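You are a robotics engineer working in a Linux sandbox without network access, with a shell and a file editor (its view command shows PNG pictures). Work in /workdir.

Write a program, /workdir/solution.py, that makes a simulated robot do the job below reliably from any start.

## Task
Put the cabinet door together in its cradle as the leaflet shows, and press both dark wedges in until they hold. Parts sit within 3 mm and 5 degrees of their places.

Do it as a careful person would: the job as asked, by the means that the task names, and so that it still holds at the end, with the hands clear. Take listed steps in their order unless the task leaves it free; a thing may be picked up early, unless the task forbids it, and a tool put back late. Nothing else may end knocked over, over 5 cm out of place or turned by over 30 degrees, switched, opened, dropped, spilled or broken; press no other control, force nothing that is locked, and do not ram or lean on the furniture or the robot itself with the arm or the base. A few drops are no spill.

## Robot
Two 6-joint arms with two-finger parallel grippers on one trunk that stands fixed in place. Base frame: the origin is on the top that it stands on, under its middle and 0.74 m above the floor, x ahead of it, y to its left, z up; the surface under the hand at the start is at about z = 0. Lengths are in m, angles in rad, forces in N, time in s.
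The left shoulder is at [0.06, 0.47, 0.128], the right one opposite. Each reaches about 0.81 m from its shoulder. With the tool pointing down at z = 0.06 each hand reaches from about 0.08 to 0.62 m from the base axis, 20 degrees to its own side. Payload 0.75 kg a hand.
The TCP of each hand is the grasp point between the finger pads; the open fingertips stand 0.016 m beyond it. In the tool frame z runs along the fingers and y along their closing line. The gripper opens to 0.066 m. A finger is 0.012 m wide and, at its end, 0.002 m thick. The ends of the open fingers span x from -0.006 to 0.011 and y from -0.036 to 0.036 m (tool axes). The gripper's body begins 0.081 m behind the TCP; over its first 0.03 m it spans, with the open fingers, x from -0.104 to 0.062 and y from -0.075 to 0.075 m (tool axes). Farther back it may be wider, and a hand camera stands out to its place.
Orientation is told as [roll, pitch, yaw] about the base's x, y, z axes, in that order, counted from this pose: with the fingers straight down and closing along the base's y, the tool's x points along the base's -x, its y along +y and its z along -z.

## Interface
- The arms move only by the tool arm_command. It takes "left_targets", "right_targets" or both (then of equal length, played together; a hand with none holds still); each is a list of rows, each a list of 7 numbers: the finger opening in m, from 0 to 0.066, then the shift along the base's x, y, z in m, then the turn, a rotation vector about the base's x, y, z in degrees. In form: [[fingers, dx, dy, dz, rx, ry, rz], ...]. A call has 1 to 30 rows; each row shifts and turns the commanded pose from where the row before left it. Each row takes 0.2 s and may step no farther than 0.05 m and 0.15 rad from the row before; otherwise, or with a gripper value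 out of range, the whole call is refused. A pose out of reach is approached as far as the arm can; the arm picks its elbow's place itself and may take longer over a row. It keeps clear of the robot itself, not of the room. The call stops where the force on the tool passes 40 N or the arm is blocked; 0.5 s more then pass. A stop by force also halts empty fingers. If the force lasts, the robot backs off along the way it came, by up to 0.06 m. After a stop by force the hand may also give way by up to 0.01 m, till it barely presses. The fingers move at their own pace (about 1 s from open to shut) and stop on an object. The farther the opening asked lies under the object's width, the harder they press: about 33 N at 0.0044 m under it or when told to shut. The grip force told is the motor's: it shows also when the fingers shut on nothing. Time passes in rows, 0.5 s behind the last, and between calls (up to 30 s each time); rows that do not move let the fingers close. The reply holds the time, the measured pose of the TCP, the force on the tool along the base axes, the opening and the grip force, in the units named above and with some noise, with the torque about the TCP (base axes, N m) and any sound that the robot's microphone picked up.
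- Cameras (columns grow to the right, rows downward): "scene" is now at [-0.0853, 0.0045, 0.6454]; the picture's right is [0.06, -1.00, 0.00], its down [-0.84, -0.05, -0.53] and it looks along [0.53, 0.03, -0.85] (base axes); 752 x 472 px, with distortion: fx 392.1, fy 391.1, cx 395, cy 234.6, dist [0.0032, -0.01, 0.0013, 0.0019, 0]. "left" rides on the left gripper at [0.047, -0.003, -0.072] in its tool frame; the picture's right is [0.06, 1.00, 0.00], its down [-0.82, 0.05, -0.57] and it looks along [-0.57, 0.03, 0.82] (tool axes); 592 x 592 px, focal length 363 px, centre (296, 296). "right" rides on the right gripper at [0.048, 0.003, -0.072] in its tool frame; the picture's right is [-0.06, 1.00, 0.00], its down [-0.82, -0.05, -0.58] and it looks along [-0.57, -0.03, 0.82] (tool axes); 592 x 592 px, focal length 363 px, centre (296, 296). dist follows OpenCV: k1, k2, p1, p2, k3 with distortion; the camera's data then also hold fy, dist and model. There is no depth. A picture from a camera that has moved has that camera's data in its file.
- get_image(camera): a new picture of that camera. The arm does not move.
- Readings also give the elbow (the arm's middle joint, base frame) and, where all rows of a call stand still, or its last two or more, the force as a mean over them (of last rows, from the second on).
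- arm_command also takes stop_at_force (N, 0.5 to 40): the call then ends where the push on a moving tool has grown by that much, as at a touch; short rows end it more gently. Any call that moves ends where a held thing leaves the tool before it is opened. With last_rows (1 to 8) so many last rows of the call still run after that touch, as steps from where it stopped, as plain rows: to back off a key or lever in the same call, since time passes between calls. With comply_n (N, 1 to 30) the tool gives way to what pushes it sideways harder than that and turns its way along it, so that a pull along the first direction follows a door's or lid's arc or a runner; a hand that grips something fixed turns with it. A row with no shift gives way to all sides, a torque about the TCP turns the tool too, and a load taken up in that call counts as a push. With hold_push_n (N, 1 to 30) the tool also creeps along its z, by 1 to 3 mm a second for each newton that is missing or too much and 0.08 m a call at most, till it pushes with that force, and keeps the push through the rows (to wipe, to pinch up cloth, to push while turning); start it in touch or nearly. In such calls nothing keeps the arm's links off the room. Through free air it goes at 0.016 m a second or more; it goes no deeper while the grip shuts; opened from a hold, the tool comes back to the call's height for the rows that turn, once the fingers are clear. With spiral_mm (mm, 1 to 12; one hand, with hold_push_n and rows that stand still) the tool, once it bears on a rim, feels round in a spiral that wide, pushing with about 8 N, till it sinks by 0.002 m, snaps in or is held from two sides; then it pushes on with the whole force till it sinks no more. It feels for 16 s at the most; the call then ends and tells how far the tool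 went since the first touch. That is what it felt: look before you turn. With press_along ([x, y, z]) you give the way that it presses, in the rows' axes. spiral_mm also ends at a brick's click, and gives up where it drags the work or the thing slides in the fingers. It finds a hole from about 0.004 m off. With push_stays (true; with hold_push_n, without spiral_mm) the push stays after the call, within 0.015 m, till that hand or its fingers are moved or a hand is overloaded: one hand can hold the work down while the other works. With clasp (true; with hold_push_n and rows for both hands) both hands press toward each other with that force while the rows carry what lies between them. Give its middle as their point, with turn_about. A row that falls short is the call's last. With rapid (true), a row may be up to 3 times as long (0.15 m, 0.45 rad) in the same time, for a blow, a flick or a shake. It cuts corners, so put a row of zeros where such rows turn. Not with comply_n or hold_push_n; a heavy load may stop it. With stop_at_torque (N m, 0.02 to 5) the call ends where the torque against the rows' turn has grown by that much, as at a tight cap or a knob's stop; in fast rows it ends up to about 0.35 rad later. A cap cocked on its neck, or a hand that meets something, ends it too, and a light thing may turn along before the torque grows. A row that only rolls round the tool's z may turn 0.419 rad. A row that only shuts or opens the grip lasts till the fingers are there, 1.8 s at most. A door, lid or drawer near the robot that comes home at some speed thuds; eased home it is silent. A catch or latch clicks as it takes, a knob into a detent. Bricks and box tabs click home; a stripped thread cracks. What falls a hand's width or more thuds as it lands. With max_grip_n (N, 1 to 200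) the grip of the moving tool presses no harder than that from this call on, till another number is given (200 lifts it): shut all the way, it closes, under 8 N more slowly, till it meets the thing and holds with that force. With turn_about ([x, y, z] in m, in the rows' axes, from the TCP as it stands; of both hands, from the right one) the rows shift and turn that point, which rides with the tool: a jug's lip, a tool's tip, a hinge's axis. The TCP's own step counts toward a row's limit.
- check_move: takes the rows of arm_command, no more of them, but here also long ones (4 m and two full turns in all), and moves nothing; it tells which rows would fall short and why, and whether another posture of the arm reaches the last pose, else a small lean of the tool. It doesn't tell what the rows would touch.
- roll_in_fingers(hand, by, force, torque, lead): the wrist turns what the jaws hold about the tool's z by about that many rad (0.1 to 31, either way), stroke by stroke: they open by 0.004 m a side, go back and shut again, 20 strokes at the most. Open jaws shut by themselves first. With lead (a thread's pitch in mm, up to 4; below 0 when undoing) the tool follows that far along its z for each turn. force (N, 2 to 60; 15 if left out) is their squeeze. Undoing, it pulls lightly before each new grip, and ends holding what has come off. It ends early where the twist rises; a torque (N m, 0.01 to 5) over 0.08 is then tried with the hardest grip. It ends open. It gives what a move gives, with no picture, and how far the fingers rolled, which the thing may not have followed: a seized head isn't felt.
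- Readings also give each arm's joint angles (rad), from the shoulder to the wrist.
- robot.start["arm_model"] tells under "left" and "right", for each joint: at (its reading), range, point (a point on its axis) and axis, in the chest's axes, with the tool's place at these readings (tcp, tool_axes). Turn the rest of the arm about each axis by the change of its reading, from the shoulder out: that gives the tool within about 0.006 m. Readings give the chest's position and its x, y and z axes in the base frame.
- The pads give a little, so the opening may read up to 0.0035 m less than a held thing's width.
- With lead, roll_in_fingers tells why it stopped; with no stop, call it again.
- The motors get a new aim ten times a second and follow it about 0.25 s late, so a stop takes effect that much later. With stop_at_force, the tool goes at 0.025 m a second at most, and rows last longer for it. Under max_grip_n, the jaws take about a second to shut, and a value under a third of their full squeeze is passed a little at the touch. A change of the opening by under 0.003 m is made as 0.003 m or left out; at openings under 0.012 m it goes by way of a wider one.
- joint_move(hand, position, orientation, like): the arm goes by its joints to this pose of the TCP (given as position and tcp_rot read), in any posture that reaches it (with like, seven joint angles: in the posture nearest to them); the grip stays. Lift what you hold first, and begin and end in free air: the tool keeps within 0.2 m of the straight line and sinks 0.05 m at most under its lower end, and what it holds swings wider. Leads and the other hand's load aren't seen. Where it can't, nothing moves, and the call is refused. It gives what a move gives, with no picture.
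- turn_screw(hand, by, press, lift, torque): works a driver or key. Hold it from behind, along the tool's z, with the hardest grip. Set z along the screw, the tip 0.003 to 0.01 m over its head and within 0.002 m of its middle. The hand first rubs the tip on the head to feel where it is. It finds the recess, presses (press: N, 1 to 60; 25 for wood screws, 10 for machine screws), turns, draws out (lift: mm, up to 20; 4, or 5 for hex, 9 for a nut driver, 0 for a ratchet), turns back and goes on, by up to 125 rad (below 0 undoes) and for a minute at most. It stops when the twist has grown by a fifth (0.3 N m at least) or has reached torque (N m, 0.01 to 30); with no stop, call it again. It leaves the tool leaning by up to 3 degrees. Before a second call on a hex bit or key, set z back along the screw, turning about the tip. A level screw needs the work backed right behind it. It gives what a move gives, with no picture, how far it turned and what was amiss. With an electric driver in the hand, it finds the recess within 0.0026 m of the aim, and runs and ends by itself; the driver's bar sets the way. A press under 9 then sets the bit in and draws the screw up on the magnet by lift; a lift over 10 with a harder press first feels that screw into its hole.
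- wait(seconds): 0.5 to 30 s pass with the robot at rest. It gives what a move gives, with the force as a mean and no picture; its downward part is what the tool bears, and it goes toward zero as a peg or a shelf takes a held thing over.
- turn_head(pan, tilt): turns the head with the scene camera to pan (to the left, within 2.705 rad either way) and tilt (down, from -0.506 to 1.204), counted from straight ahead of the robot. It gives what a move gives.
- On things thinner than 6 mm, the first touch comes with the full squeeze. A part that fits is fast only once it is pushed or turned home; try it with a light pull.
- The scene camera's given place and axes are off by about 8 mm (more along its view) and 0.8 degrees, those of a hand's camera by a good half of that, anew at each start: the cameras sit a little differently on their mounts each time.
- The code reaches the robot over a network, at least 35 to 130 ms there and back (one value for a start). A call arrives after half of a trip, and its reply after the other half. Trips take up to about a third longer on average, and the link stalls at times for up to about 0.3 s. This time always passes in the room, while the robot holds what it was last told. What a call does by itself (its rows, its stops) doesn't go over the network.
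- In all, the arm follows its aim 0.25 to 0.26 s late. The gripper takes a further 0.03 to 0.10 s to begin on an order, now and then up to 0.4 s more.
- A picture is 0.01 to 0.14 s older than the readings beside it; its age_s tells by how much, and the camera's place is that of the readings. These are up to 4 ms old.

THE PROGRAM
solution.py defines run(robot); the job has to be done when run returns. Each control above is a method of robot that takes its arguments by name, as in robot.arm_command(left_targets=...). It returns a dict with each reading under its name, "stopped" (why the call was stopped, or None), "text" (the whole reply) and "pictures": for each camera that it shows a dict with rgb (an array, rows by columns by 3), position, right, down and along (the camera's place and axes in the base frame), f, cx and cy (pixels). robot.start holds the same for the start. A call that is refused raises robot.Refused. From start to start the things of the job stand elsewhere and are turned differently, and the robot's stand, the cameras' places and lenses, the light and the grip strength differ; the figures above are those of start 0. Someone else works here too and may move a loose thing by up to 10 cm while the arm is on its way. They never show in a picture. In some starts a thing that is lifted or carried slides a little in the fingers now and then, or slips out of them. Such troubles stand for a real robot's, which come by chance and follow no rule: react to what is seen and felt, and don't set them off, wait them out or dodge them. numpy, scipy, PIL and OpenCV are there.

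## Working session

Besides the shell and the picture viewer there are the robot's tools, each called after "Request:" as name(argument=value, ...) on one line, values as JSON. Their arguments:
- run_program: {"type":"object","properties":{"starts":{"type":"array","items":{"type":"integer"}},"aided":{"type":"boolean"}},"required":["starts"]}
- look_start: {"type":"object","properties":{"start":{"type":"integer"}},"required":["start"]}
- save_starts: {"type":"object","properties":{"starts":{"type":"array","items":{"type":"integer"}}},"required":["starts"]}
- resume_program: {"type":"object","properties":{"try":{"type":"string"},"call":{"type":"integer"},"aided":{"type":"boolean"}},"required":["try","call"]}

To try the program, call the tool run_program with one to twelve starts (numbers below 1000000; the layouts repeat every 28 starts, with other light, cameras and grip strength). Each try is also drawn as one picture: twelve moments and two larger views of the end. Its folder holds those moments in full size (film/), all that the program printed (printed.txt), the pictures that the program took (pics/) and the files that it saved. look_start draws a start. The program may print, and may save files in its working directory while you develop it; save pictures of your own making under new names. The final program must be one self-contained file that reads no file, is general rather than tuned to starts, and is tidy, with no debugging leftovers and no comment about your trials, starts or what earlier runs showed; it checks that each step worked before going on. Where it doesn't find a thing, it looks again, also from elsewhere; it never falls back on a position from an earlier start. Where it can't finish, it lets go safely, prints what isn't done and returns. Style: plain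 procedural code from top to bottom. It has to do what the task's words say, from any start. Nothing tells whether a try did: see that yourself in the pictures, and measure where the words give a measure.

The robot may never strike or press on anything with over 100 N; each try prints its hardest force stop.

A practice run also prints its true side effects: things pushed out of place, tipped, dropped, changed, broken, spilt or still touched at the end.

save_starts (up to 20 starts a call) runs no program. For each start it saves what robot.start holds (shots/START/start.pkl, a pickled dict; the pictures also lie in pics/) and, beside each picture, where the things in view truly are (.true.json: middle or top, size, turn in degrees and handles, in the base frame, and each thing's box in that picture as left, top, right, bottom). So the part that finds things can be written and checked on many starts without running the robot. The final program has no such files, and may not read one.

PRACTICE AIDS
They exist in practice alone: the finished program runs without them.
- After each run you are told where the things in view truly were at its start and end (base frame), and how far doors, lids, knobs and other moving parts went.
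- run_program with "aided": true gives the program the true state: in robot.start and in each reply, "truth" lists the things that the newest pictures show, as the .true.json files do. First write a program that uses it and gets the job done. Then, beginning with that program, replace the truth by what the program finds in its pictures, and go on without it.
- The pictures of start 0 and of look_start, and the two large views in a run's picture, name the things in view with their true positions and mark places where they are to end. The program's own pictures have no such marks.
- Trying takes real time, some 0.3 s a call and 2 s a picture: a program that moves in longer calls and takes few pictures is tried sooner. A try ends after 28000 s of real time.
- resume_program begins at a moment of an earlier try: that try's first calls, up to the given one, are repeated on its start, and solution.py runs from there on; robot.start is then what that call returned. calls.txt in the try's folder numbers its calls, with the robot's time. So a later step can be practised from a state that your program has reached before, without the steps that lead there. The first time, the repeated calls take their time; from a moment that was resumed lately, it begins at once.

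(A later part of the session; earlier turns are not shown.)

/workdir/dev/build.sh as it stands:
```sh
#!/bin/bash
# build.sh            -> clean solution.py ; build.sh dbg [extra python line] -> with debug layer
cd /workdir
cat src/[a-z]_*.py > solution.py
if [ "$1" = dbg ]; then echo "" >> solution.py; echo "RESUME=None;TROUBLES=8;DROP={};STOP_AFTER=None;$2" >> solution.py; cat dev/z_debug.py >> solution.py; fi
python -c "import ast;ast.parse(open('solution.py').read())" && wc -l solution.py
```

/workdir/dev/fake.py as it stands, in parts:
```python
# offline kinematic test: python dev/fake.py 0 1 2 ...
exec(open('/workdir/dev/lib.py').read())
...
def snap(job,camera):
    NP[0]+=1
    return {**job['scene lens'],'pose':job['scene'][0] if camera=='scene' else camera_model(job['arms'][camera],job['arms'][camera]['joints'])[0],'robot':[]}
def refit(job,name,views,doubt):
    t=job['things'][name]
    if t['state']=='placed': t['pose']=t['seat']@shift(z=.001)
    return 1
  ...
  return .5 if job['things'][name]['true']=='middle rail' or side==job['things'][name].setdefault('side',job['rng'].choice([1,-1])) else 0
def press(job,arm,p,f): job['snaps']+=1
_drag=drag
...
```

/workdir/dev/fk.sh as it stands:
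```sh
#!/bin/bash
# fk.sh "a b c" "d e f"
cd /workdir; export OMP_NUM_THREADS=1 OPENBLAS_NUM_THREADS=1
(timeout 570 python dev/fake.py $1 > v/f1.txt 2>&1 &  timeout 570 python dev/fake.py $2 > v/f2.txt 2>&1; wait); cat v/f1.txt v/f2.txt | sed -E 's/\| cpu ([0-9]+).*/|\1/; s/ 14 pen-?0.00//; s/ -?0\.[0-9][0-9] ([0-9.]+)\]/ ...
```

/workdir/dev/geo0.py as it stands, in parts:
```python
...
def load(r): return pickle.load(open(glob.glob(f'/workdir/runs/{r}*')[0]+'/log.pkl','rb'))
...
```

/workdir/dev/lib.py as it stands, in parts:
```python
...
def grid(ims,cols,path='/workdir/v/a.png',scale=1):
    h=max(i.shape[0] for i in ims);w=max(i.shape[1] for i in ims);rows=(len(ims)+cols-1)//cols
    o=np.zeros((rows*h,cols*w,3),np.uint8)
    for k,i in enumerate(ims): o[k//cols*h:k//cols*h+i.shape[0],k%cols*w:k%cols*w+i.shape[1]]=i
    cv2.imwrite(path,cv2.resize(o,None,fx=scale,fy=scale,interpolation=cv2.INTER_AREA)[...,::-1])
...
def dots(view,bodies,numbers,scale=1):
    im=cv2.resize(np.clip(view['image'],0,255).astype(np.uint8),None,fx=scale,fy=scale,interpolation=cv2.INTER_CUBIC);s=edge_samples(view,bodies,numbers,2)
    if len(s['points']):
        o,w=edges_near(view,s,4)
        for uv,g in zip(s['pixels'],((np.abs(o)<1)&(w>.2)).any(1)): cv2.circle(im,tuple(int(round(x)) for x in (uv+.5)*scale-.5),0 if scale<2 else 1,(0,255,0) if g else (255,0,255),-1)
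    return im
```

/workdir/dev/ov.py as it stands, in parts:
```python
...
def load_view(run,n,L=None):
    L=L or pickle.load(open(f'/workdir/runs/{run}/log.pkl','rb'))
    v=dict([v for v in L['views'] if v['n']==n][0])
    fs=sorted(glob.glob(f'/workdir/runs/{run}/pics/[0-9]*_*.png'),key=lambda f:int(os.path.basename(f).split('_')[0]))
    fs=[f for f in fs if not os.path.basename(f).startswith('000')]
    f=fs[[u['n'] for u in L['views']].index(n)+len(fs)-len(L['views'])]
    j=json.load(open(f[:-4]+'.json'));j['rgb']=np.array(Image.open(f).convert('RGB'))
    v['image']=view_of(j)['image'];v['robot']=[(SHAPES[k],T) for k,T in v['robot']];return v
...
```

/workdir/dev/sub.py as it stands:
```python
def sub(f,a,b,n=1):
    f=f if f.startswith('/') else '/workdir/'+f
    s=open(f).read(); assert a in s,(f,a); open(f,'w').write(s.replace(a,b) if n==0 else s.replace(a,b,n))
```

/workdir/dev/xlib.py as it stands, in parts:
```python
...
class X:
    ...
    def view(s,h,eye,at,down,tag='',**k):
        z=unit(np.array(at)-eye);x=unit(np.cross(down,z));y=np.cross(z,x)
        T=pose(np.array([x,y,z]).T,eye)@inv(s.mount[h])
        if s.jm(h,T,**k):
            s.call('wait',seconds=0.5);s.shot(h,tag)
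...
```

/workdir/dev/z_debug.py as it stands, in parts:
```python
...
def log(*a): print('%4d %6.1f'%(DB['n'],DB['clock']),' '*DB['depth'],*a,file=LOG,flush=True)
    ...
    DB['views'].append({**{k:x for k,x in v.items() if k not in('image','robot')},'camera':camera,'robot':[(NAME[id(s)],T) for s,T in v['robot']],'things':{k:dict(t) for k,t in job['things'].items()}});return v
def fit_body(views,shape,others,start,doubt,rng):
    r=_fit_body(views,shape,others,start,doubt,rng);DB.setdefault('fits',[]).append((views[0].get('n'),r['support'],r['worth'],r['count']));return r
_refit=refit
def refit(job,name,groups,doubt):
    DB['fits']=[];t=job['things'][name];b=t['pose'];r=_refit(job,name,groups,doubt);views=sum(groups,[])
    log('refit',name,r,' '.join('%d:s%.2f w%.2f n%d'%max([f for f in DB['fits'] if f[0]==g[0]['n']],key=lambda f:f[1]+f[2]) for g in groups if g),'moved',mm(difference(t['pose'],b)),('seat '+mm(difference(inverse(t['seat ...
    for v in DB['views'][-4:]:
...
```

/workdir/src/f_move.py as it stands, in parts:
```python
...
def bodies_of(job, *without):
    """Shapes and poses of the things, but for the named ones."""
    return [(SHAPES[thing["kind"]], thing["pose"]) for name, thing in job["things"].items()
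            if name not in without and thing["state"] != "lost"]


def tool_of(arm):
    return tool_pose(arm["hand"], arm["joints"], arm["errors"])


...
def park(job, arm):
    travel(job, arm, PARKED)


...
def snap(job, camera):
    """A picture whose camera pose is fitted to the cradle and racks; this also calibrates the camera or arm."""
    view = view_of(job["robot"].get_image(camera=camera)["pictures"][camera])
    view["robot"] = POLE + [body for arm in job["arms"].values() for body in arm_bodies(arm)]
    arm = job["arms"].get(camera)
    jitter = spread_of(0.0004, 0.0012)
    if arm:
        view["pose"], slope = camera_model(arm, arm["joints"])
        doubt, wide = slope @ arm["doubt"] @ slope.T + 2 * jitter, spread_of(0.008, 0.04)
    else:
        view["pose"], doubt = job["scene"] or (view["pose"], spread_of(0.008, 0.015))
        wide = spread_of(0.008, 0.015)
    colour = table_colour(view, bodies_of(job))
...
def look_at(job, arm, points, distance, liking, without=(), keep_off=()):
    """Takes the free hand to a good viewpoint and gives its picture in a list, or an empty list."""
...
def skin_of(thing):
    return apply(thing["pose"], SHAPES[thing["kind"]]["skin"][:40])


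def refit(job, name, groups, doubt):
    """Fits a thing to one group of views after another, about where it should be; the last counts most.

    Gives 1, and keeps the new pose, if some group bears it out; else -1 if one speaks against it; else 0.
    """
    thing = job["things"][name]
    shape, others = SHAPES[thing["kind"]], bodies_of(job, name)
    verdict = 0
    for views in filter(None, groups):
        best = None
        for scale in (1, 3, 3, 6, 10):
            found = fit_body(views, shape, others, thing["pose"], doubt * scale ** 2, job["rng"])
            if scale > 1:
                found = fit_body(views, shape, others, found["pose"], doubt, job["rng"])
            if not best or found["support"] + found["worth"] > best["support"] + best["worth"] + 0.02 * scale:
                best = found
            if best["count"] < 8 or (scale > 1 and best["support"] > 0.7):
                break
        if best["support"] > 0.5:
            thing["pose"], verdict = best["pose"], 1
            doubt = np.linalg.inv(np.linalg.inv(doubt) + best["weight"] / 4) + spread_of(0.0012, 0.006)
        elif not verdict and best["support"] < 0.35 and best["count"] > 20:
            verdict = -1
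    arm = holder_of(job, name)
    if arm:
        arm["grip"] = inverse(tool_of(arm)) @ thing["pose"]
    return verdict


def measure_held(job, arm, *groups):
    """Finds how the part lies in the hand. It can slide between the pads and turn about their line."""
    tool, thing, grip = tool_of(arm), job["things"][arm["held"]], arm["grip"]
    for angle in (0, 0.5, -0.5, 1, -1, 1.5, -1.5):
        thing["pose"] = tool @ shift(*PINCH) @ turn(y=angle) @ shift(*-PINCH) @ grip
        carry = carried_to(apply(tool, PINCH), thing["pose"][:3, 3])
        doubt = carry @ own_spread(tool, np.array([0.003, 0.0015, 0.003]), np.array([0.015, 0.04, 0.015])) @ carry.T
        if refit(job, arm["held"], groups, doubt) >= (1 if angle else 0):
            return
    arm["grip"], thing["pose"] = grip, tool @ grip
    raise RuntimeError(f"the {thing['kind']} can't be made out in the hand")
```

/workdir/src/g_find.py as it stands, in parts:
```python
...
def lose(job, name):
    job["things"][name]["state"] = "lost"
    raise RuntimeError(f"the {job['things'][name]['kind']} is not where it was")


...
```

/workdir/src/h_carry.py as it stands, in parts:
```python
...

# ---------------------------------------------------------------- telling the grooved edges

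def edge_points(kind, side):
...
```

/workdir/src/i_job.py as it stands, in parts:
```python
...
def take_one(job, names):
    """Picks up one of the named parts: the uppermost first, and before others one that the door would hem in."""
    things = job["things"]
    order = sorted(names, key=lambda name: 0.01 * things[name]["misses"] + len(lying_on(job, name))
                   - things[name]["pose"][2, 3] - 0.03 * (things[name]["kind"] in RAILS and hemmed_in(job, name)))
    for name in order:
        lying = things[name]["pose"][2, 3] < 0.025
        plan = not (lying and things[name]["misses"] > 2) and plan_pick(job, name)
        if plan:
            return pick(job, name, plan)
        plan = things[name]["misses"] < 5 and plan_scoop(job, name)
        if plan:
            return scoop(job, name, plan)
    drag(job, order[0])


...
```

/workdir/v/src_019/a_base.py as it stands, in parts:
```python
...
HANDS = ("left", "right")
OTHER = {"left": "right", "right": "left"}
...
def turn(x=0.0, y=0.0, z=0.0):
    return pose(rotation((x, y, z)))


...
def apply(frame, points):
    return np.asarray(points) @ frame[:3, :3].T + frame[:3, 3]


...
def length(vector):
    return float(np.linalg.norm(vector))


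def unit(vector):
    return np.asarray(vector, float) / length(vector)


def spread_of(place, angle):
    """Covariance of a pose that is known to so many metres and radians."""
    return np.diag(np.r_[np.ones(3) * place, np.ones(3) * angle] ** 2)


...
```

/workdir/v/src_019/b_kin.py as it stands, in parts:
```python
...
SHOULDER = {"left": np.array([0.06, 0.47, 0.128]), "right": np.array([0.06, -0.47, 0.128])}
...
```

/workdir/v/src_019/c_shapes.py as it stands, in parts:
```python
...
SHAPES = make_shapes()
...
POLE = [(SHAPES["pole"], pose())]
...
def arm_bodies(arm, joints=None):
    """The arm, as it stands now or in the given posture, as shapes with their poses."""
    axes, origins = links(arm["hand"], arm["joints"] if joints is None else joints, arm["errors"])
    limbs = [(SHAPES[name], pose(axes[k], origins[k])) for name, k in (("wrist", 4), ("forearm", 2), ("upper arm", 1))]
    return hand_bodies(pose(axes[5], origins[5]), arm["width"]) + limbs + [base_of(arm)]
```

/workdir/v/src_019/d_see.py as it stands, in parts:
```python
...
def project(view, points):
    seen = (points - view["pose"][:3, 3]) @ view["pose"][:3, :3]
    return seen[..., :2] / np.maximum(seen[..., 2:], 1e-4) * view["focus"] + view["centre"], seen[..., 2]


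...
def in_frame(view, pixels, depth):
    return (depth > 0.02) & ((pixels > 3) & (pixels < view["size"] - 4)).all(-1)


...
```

View /workdir/v/a.png

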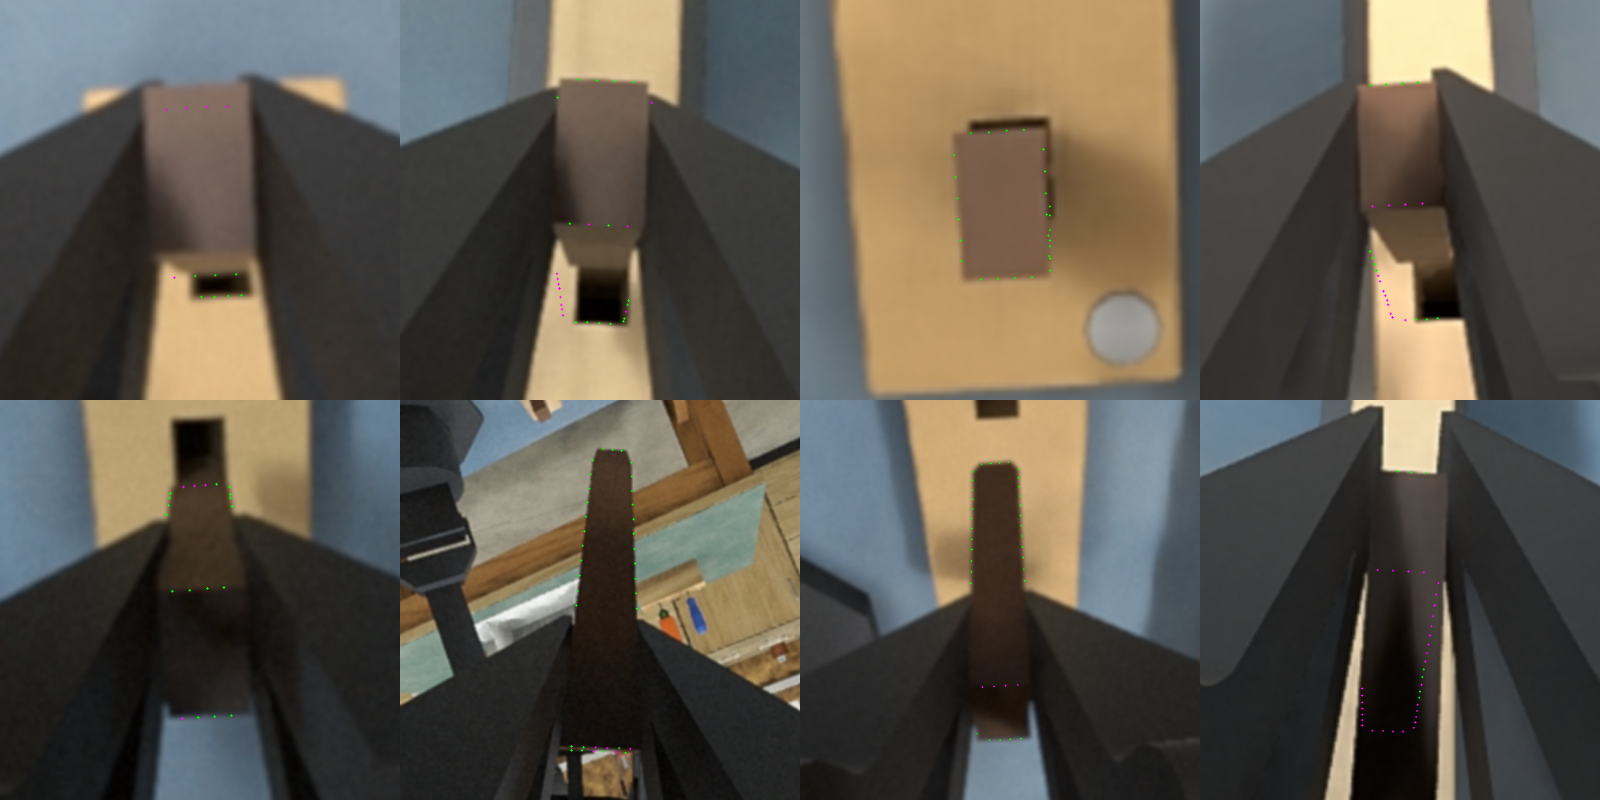

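```bash
cd /workdir; export OMP_NUM_THREADS=1 OPENBLAS_NUM_THREADS=1; cat > /tmp/p3.py <<'EOF'
exec(open('/workdir/dev/sub.py').read())
sub('src/f_move.py','''                found = fit_body(views, shape, others, found["pose"], doubt, job["rng"])
''','''                found = fit_body(views, shape, others, found["pose"], doubt, job["rng"])
                found["support"] -= 5 / (found["count"] + 5)        # a wide search matches a few edges by chance
''')
sub('src/f_move.py','best["support"] < 0.35 and best["count"] > 20','best["support"] < 0.33 and best["count"] > 25')
sub('src/f_move.py','''    view["robot"] = POLE + [body for arm in job["arms"].values() for body in arm_bodies(arm)]
''','''    view.update(camera=camera, robot=POLE + [body for arm in job["arms"].values() for body in arm_bodies(arm)])
''')
sub('src/f_move.py','''    """Finds how the part lies in the hand. It can slide between the pads and turn about their line."""
    tool, thing, grip = tool_of(arm), job["things"][arm["held"]], arm["grip"]
''','''    """Finds how the part lies in the hand. It can slide between the pads and turn about their line.

    Of a wedge, the fingers hide too much from the hand's own camera.
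    """
    tool, thing, grip = tool_of(arm), job["things"][arm["held"]], arm["grip"]
    groups = [[view for view in views if (view["camera"], thing["kind"]) != (arm["hand"], "wedge")] for views in groups]
''')
sub('dev/fake.py',"[0],'robot':[]}","[0],'robot':[],'camera':camera}")
sub('src/h_carry.py','''# ---------------------------------------------------------------- telling the grooved edges
''','''# ---------------------------------------------------------------- telling which way round a part is

def read_taper(job, name):
    """Looks closely at a fallen wedge, at one face after another, to tell its head from its tip."""
    thing = job["things"][name]
    guesses = thing["pose"] @ np.array([turn(x=flip) @ turn(z=roll) for flip in (0, np.pi) for roll in (0, np.pi / 2)])
    place, merits, views = thing["pose"][:3, 3], np.zeros(4), []
    for attempt in range(5):
        def facing(view, joints):
            return 2 * abs(unit(view["pose"][:3, 3] - place) @ thing["pose"][:3, attempt % 2])

        for hand in sorted(HANDS, key=lambda hand: length(SHOULDER[hand] - place)):
            park(job, job["arms"][OTHER[hand]])
            seen = look_at(job, job["arms"][hand], skin_of(thing), (0.13, 0.2 + 0.04 * attempt), facing, [name])
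            if seen:
                break
        views += seen
        for k, frame in enumerate(guesses if seen else ()):
            for doubt in (spread_of(0.003, 0.06), spread_of(0.001, 0.03)):
                found = fit_body(seen, SHAPES["wedge"], bodies_of(job, name), frame, doubt, job["rng"])
                frame = found["pose"]
            merits[k] += found["support"] + found["worth"]
        if len(views) > 1 and np.diff(np.sort(merits))[-1] > 0.15:
            break
    thing.update(pose=guesses[merits.argmax()], tumbled=False)
    if refit(job, name, [views], spread_of(0.002, 0.05)) < 1:
        lose(job, name)

''')
sub('src/i_job.py','''    for name in order:
        lying =''','''    for name in order:
        if things[name]["kind"] == "wedge" and things[name]["tumbled"]:
            read_taper(job, name)
        lying =''')
EOF
python3 /tmp/p3.py
cat > /tmp/t.py <<'EOF'
import sys
sys.argv=sys.argv[:1]
exec(open('/workdir/dev/rf.py').read().split("if __name__=='__main__':")[0])
import glob,re
ims=[]
for run in ['019_start24','016_start34','017_start34','018_start34']:
    L=pickle.load(open(f'/workdir/runs/{run}/log.pkl','rb'))
    for v in L['views']:
        for name in ('wedge 1','wedge 2'):
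            t=v['things'].get(name)
            if t and t['state']=='loose' and abs(t['pose'][2,2])<.5 and v['camera']!='scene':
                d=v['pose'][:3,3]-t['pose'][:3,3];px,dp=project(v,t['pose'][:3,3])
                if length(d)<.3 and in_frame(v,px[None],dp[None])[0]:
                    V=load_view(run,v['n'],L);others=bodies_of({'things':v['things']},name);out=[]
                    for flip in (0,np.pi):
                        for roll in (0,np.pi/2):
                            frame=t['pose']@turn(x=flip)@turn(z=roll)
                            for doubt in (spread_of(0.003, 0.06), spread_of(0.001, 0.03)):
                                f=fit_body([V],SHAPES['wedge'],others,frame,doubt,np.random.default_rng(0));frame=f['pose']
                            out.append('s%.2f w%.2f n%d'%(f['support'],f['worth'],f['count']))
                    print(run,v['n'],name,'d %.2f'%length(d),(unit(d)@t['pose'][:3,:3]).round(1),out)
                    B=[(SHAPES['wedge'],t['pose'])]+others;px,_=project(V,apply(t['pose'],SHAPES['wedge']['points']));c=(px.min(0)+px.max(0))/2;r=max(np.ptp(px,axis=0).max()/2+20,40);s=200/r;S=int(np.ceil(s))
                    ims.append(cv2.warpAffine(dots(V,B,[0],S),np.array([[s/S,0,200-s*c[0]],[0,s/S,200-s*c[1]]]),(400,400)))
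grid(ims,min(4,len(ims)))
EOF
python3 /tmp/t.py
```

```text
019_start24 724 wedge 2 d 0.15 [-0.   1.  -0.1] ['s0.90 w0.48 n58', 's0.56 w0.30 n47', 's0.92 w0.48 n63', 's0.58 w0.33 n47']
017_start34 625 wedge 1 d 0.26 [-0.7 -0.1 -0.7] ['s0.00 w0.00 n0', 's0.00 w0.00 n0', 's0.00 w0.00 n0', 's0.00 w0.00 n0']
017_start34 639 wedge 1 d 0.27 [-0.7 -0.1 -0.7] ['s0.00 w0.00 n0', 's0.00 w0.00 n0', 's0.00 w0.00 n0', 's0.00 w0.00 n0']
017_start34 669 wedge 2 d 0.15 [-0.9  0.   0.4] ['s0.86 w0.41 n47', 's0.52 w0.26 n45', 's0.40 w0.18 n59', 's0.41 w0.20 n58']
017_start34 764 wedge 1 d 0.14 [-1.   0.   0.1] ['s0.94 w0.62 n47', 's0.57 w0.39 n46', 's0.52 w0.36 n47', 's0.57 w0.39 n46']
```

View /workdir/v/a.png

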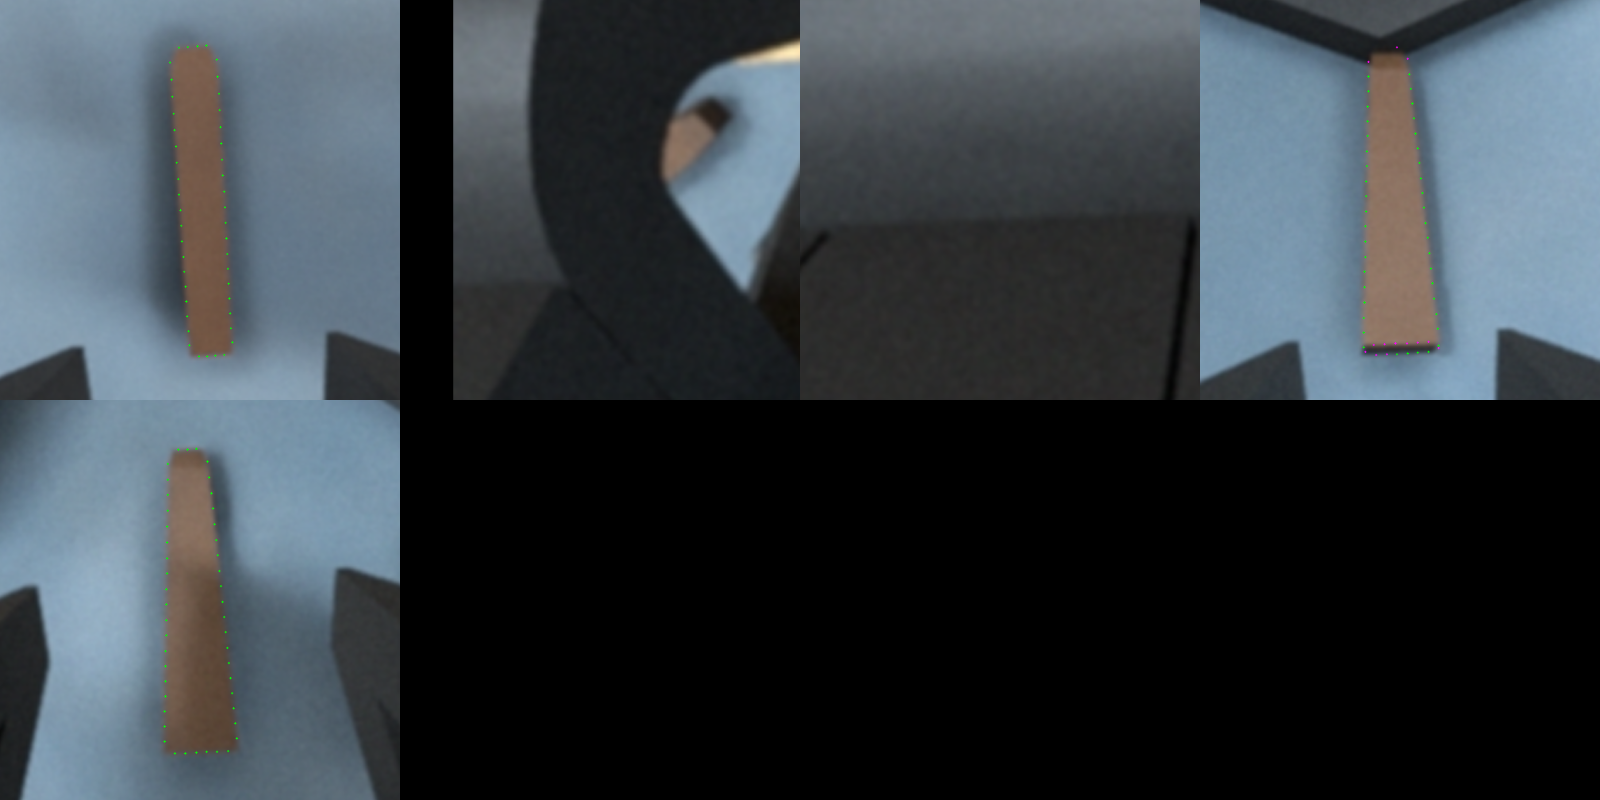

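```bash
cd /workdir; export OMP_NUM_THREADS=1 OPENBLAS_NUM_THREADS=1; cat dev/fdrop.py; dev/fk.sh "23 24 2 11 15 16" "18 21 25 26 10 0"
```

```text
# offline: dropped part recovery. python dev/fdrop.py kind n seed
import sys;KIND,N,SEED=sys.argv[1],int(sys.argv[2]),int(sys.argv[3])
exec(open('/workdir/dev/fake.py').read().split("if __name__")[0])
_sc=scoop
def scoop(job,n,p): job['robot'].next_width=.0062;OUT.append('S%s%.1f(%s)'%(p['arm']['hand'][0],p['cost'],np.round(apply(p['grasp'],PINCH)*1000).astype(int)));_sc(job,n,p)
rng=np.random.default_rng(SEED)
for it in range(N):
    st=int(rng.choice([1,1,6,14,7,20,22]));OUT=[];t0=time.time()
    R=Fake(st);job=begin(R);job['jig'],job['things']=layout(st);job['scene']=(view_of(R.start['pictures']['scene'])['pose'],None);th=job['things']
    for t in th.values(): t.update(misses=0,moves=0,pushes=0,puts=0,fast=False,tumbled=False)
    for a in job['arms'].values(): R.q[a['hand']]=PARKED.copy();read_arm(a,R.reply());a['aim']=PARKED.copy()
    job['floor']=0
    name={'wedge':'wedge 2','panel':'panel 2','stile':'upper stile'}[KIND]
    for names in STEPS:
        for n in names:
            if n==name: break
            if n not in th: th[n]=dict(th['rail 1'])
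            ss=seats_for(job,th[n]['kind']);s=ss[0];th[n].update(pose=s,seat=s,state='placed',fast=True)
        else: continue
        break
    t=th[name];shape=SHAPES[t['kind']];home=t['pose'][:3,3].copy()
    while True:
        rest=[turn(y=np.pi/2),turn(y=-np.pi/2),turn(x=np.pi/2+.0624),turn(x=-np.pi/2-.0624)][rng.integers(4 if KIND=='wedge' else 2)]
        T=turn(z=rng.uniform(-np.pi,np.pi))@rest if KIND!='stile' else turn(z=rng.normal()*.2)@t['pose']@rest
        T[:3,3]=home+rng.normal(size=3)*(.1 if KIND=='panel' else .06 if KIND=='wedge' else .03);T[2,3]=-(T[2,:3]@np.vstack(shape['solids']).T).min()
        P=apply(T,shape['points'])
        if gaps_to(bodies_of(job,name)+POLE+[base_of(a) for a in job['arms'].values()],P[None],np.zeros(len(P)))[0]>.002 and P[:,1].min()>-.57: break
    t.update(pose=T,tumbled=True)
    def step(job):
        return t['state']=='placed' or build_door(job)
    ok=persist(job,step,8)
    print(st,(T[:3,3]).round(3),' '.join(OUT),'' if ok else 'FAIL','| cpu %.0f'%(time.time()-t0),flush=True)
23 [0.215 0.03 ] 14 pen-0.01 L(0.2) [end 0.1] L(0.9) <13 R> [end 0.1] L(0.9) [mid 0.2] R(0.4) [pan 0.1] v6 R(1.7) <12 L> [pan 0.0] v6 R(0.0) [upp 0.0] R(0.3) [wed 0.0] v6 L(0.9) [wed 0.0] v4 R(0.3) [wed 0.0] v6 |43
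24 [ 0.265 -0.07 ] 13 pen-0.00 L(0.1) [end 0.4] L(0.5) <11 R> [end 0.0] R(0.5) [mid 0.1] R(0.2) [pan 0.0] v10 R(1.6) [pan 1.2] v20 R(0.0) [upp 0.0] R(0.3) [wed 0.0] v6 R(0.4) [wed 0.0] v4 |46
2 [0.315 0.03 ] L(0.5) [end 0.1] L(0.5) [mid 0.1] L(1.9) <18 R> [end 0.0] R(0.5) [pan 0.2] v12 R(1.7) <12 L> [pan 0.0] v4 L(0.0) [upp 0.0] R(0.3) [wed 0.0] v6 L(1.0) [wed 0.0] v4 R(0.3) [wed 0.0] v6 |46
11 [0.315 0.03 ] L(0.5) <11 R> [end 0.0] L(0.5) [mid 0.1] L(0.5) [end 0.1] R(0.5) [pan 0.2] v12 R(1.7) <13 L> [pan 0.0] v4 L(0.0) [upp 0.0] R(0.3) [wed 0.0] v6 L(0.9) [wed 0.0] v4 R(0.3) [wed 0.0] v6 |43
15 [0.315 0.03 ] L(0.2) [end 0.1] L(0.5) <16 R> [end 0.0] R(1.2) [mid 0.1] R(0.5) [pan 0.2] v12 R(1.7) <13 L> [pan 0.0] v4 L(0.0) [upp 0.0] R(0.3) [wed 0.0] v6 L(1.0) [wed 0.0] v4 R(0.3) [wed 0.0] v6 |47
16 [0.315 0.03 ] L(0.5) [end 0.1] L(0.5) [mid 0.1] L(1.7) <11 R> [end 0.0] R(0.6) [pan 0.2] v12 R(1.7) <13 L> [pan 0.0] v4 L(0.0) [upp 0.0] R(0.3) [wed 0.0] v6 L(0.9) [wed 0.0] v4 R(0.3) [wed 0.0] v6 |47
18 [0.315 0.03 ] 13 pen-0.00 L(0.1) [end 0.1] L(0.5) <19 R> [end 0.0] L(0.5) [mid 0.1] R(0.6) [pan 0.2] v12 R(1.7) <13 L> [pan 0.0] v4 L(0.0) [upp 0.0] R(0.3) [wed 0.0] v6 L(0.9) [wed 0.0] v4 R(0.3) [wed 0.0] v6 |47
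21 [0.315 0.03 ] L(0.7) [end 0.1] L(0.5) [mid 0.1] R(0.5) [end 0.1] R(0.5) [pan 0.2] v12 R(1.7) <13 L> [pan 0.0] v4 L(0.0) [upp 0.0] R(0.3) [wed 0.0] v6 L(0.9) [wed 0.0] v4 R(0.3) [wed 0.0] v6 |44
25 [0.315 0.03 ] L(0.5) <14 R> [end 0.0] L(0.5) [mid 0.1] L(0.5) <12 R> <14 L> [end 0.1] R(0.5) [pan 0.2] v12 R(1.7) <13 L> [pan 0.0] v4 L(0.0) [upp 0.0] R(0.3) [wed 0.0] v6 L(1.0) [wed 0.0] v4 R(0.3) [wed 0.0] v6 |42
26 [0.315 0.03 ] 14 pen-0.01 L(0.3) [end 0.1] L(0.5) [mid 0.1] R(1.1) <19 L> [end 0.3] R(0.5) [pan 0.2] v12 R(1.7) <12 L> [pan 0.0] v6 L(0.0) [upp 0.0] R(0.3) [wed 0.0] v6 L(0.9) [wed 0.0] v4 R(0.3) [wed 0.0] v6 |53
10 [0.215 0.03 ] 14 pen-0.13 R(0.0) {down upper stile [0.07 0.02]} L(0.1) <19 R> [end 0.0] L(0.9) [mid 0.1] L(1.8) <11 R> [end 0.0] R(0.4) [pan 0.1] v6 R(1.7) <12 L> [pan 0.0] v4 R(0.0) [upp 0.0] R(0.3) [wed 0.0] v6 L(0.9) [wed 0.0] v4 R(0.3) [wed 0.0] v6 |58
0 [0.315 0.03 ] L(0.1) [end 0.1] L(0.5) [mid 0.1] L(1.8) <14 R> [end 0.0] R(0.5) [pan 0.2] v12 R(1.7) <16 L> [pan 0.0] v4 L(0.0) [upp 0.0] R(0.3) [wed 0.0] v6 L(1.0) [wed 0.0] v4 R(0.3) [wed 0.0] v6 |46
```

```bash
cd /workdir; export OMP_NUM_THREADS=1 OPENBLAS_NUM_THREADS=1; sed -i 's/t.update(misses=0,moves=0/t.update(tries=0,misses=0,moves=0/' dev/fdrop.py
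python3 - <<'EOF'
exec(open('/workdir/dev/sub.py').read())
sub('dev/fake.py',"def press(job,arm,p,f)","""def fit_body(views,shape,others,start,doubt,rng):
    FB[0]+=1;ok=(FB[0]-1)%8<2
    if FB[0]%8==1: OUT.append('o%s'%np.abs(unit(views[0]['pose'][:3,3]-start[:3,3])@start[:3,:2]).round(1))
    return {'pose':start,'support':.5+.4*ok,'worth':.5}
FB=[0]
def press(job,arm,p,f)""")
EOF
(timeout 560 python3 dev/fdrop.py wedge 14 1 > v/f1.txt 2>&1 & timeout 560 python3 dev/fdrop.py wedge 14 2 > v/f2.txt 2>&1; wait); cat v/f1.txt v/f2.txt | cut -c1-260
```

```text
14 [ 0.27  -0.48   0.007] o[0.8 0.6] o[0.1 1. ] R(2.1) [wed -0.17 0.3] v6  | cpu 4
22 [ 0.285 -0.381  0.004] o[1.  0.1] o[0.7 0.6] {drag [ 0.   -0.09  0.  ]} R(2.0) [wed -0.17 0.0] v4  | cpu 15
22 [ 0.206 -0.413  0.007] o[0.5 0.8] o[0.1 1. ] R(1.5) [wed -0.17 0.0] v4  | cpu 5
1 [ 0.232 -0.349  0.004] o[1.  0.1] o[0.6 0.8] R(3.6) <7 L> [wed -0.17 0.0] v4  | cpu 5
1 [ 0.183 -0.325  0.007] o[0.7 0.7] o[0. 1.] R(1.3) [wed -0.17 0.1] v6  | cpu 4
20 [ 0.169 -0.401  0.007] o[0.7 0.7] o[0. 1.] R(3.0) <14 L> [wed -0.17 0.0] v4  | cpu 6
Trouble: no hold was found with which the wedge can be put in.
14 [ 0.209 -0.406  0.007] o[0.8 0.6] o[0.2 1. ] R(6.3) {down wedge 2 [ 0.16 -0.23  0.01]} R(1.2) [wed -0.17 0.0] v6  | cpu 50
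7 [ 0.101 -0.308  0.004] o[1.  0.1] o[0.4 0.8] R(1.7) [wed -0.17 0.0] v6  | cpu 5
7 [ 0.122 -0.338  0.004] o[1.  0.1] o[0.4 0.8] {drag [-0.06  0.06  0.  ]} R(1.7) [wed -0.17 0.0] v6  | cpu 41
20 [ 0.128 -0.249  0.007] o[0.7 0.6] o[0.1 1. ] R(1.3) [wed -0.17 0.1] v4  | cpu 5
14 [ 0.252 -0.488  0.004] o[1.  0.1] o[0.5 0.9] R(2.6) [wed -0.17 0.5] v6  | cpu 4
1 [ 0.159 -0.197  0.007] o[0.7 0.6] o[0. 1.] R(1.3) [wed -0.17 0.1] v4  | cpu 4
14 [ 0.207 -0.374  0.004] o[1. 0.] o[0.4 0.7] R(4.1) [wed -0.17 1.3] v10  | cpu 4
1 [ 0.175 -0.267  0.007] o[0.7 0.7] o[0.2 1. ] R(1.2) [wed -0.17 0.1] v6  | cpu 4
20 [ 0.11  -0.252  0.007] o[0.8 0.7] o[0.2 1. ] R(2.1) [wed -0.17 0.1] v4  | cpu 5
14 [ 0.138 -0.334  0.007] o[0.8 0.5] o[0. 1.] R(1.7) [wed -0.17 0.0] v4  | cpu 4
14 [ 0.158 -0.548  0.004] o[1.  0.1] o[0.4 0.9] {drag [0.06 0.06 0.  ]} R(3.0) [wed -0.17 0.5] v6  | cpu 13
7 [ 0.097 -0.246  0.004] o[1. 0.] o[0.5 0.6] R(1.7) [wed -0.17 0.0] v6  | cpu 3
14 [ 0.209 -0.349  0.004] o[1.  0.1] o[0.6 0.7] R(2.7) [wed -0.17 0.1] v6  | cpu 4
1 [ 0.196 -0.291  0.004] o[1.  0.1] o[0.6 0.8] R(1.9) [wed -0.17 0.2] v6  | cpu 4
6 [ 0.16  -0.343  0.004] o[1.  0.1] o[0.4 0.8] R(1.7) [wed -0.17 0.0] v6  | cpu 5
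14 [ 0.224 -0.444  0.007] o[0.5 0.9] o[0.1 1. ] R(1.8) [wed -0.17 0.0] v4  | cpu 4
14 [ 0.293 -0.354  0.007] o[0.7 0.7] o[0.1 1. ] {drag [ 0.   -0.09  0.  ]} R(1.9) [wed -0.17 0.0] v4  | cpu 12
7 [ 0.101 -0.319  0.007] o[0.7 0.6] o[0. 1.] R(2.9) [wed -0.17 0.9] v10  | cpu 5
14 [ 0.28  -0.458  0.007] o[0.6 0.8] o[0.1 1. ] R(1.8) [wed -0.17 0.1] v4  | cpu 4
1 [ 0.271 -0.396  0.004] o[1.  0.1] o[0.4 0.9] R(1.9) [wed -0.17 0.2] v6  | cpu 4
1 [ 0.197 -0.331  0.007] o[0.6 0.7] o[0. 1.] R(1.9) [wed -0.17 0.1] v6  | cpu 5
6 [ 0.23  -0.47   0.007] o[0.8 0.6] o[0. 1.] R(1.6) [wed -0.17 0.0] v4  | cpu 5
```

```bash
cd /workdir; cp -r src v/src_020; dev/build.sh dbg "TROUBLES=16"; head -c 300 solution.py; tail -n 3 solution.py | cut -c1-200; grep -n "^TROUBLES\|^RESUME\|^DROP\|STOP_AFTER=" solution.py; df -h /workdir | tail -1; du -sh runs
```

```text
2472 solution.py
"""Puts the cabinet door together in its cradle and presses the two wedges in.

The cradle and the racks are found first. Every later picture is fitted to
their edges, which calibrates both arms as the work goes on. Each part is then
found, picked up, measured in the hand, handed over where that giv    except Done: pass
    except Exception: traceback.print_exc(file=LOG);print(traceback.format_exc()[-600:])
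    checkpoint('end');log('end');print('calls',DB['n'],'clock %.0f real %.0f cpu %.0f'%(DB['clock'],time.time()-DB['t0'],time.process_time()))
2355:RESUME=None;TROUBLES=8;DROP={};STOP_AFTER=None;TROUBLES=16
/dev/vda        252G  4.9G   77G   6% /
2.8G	runs
```

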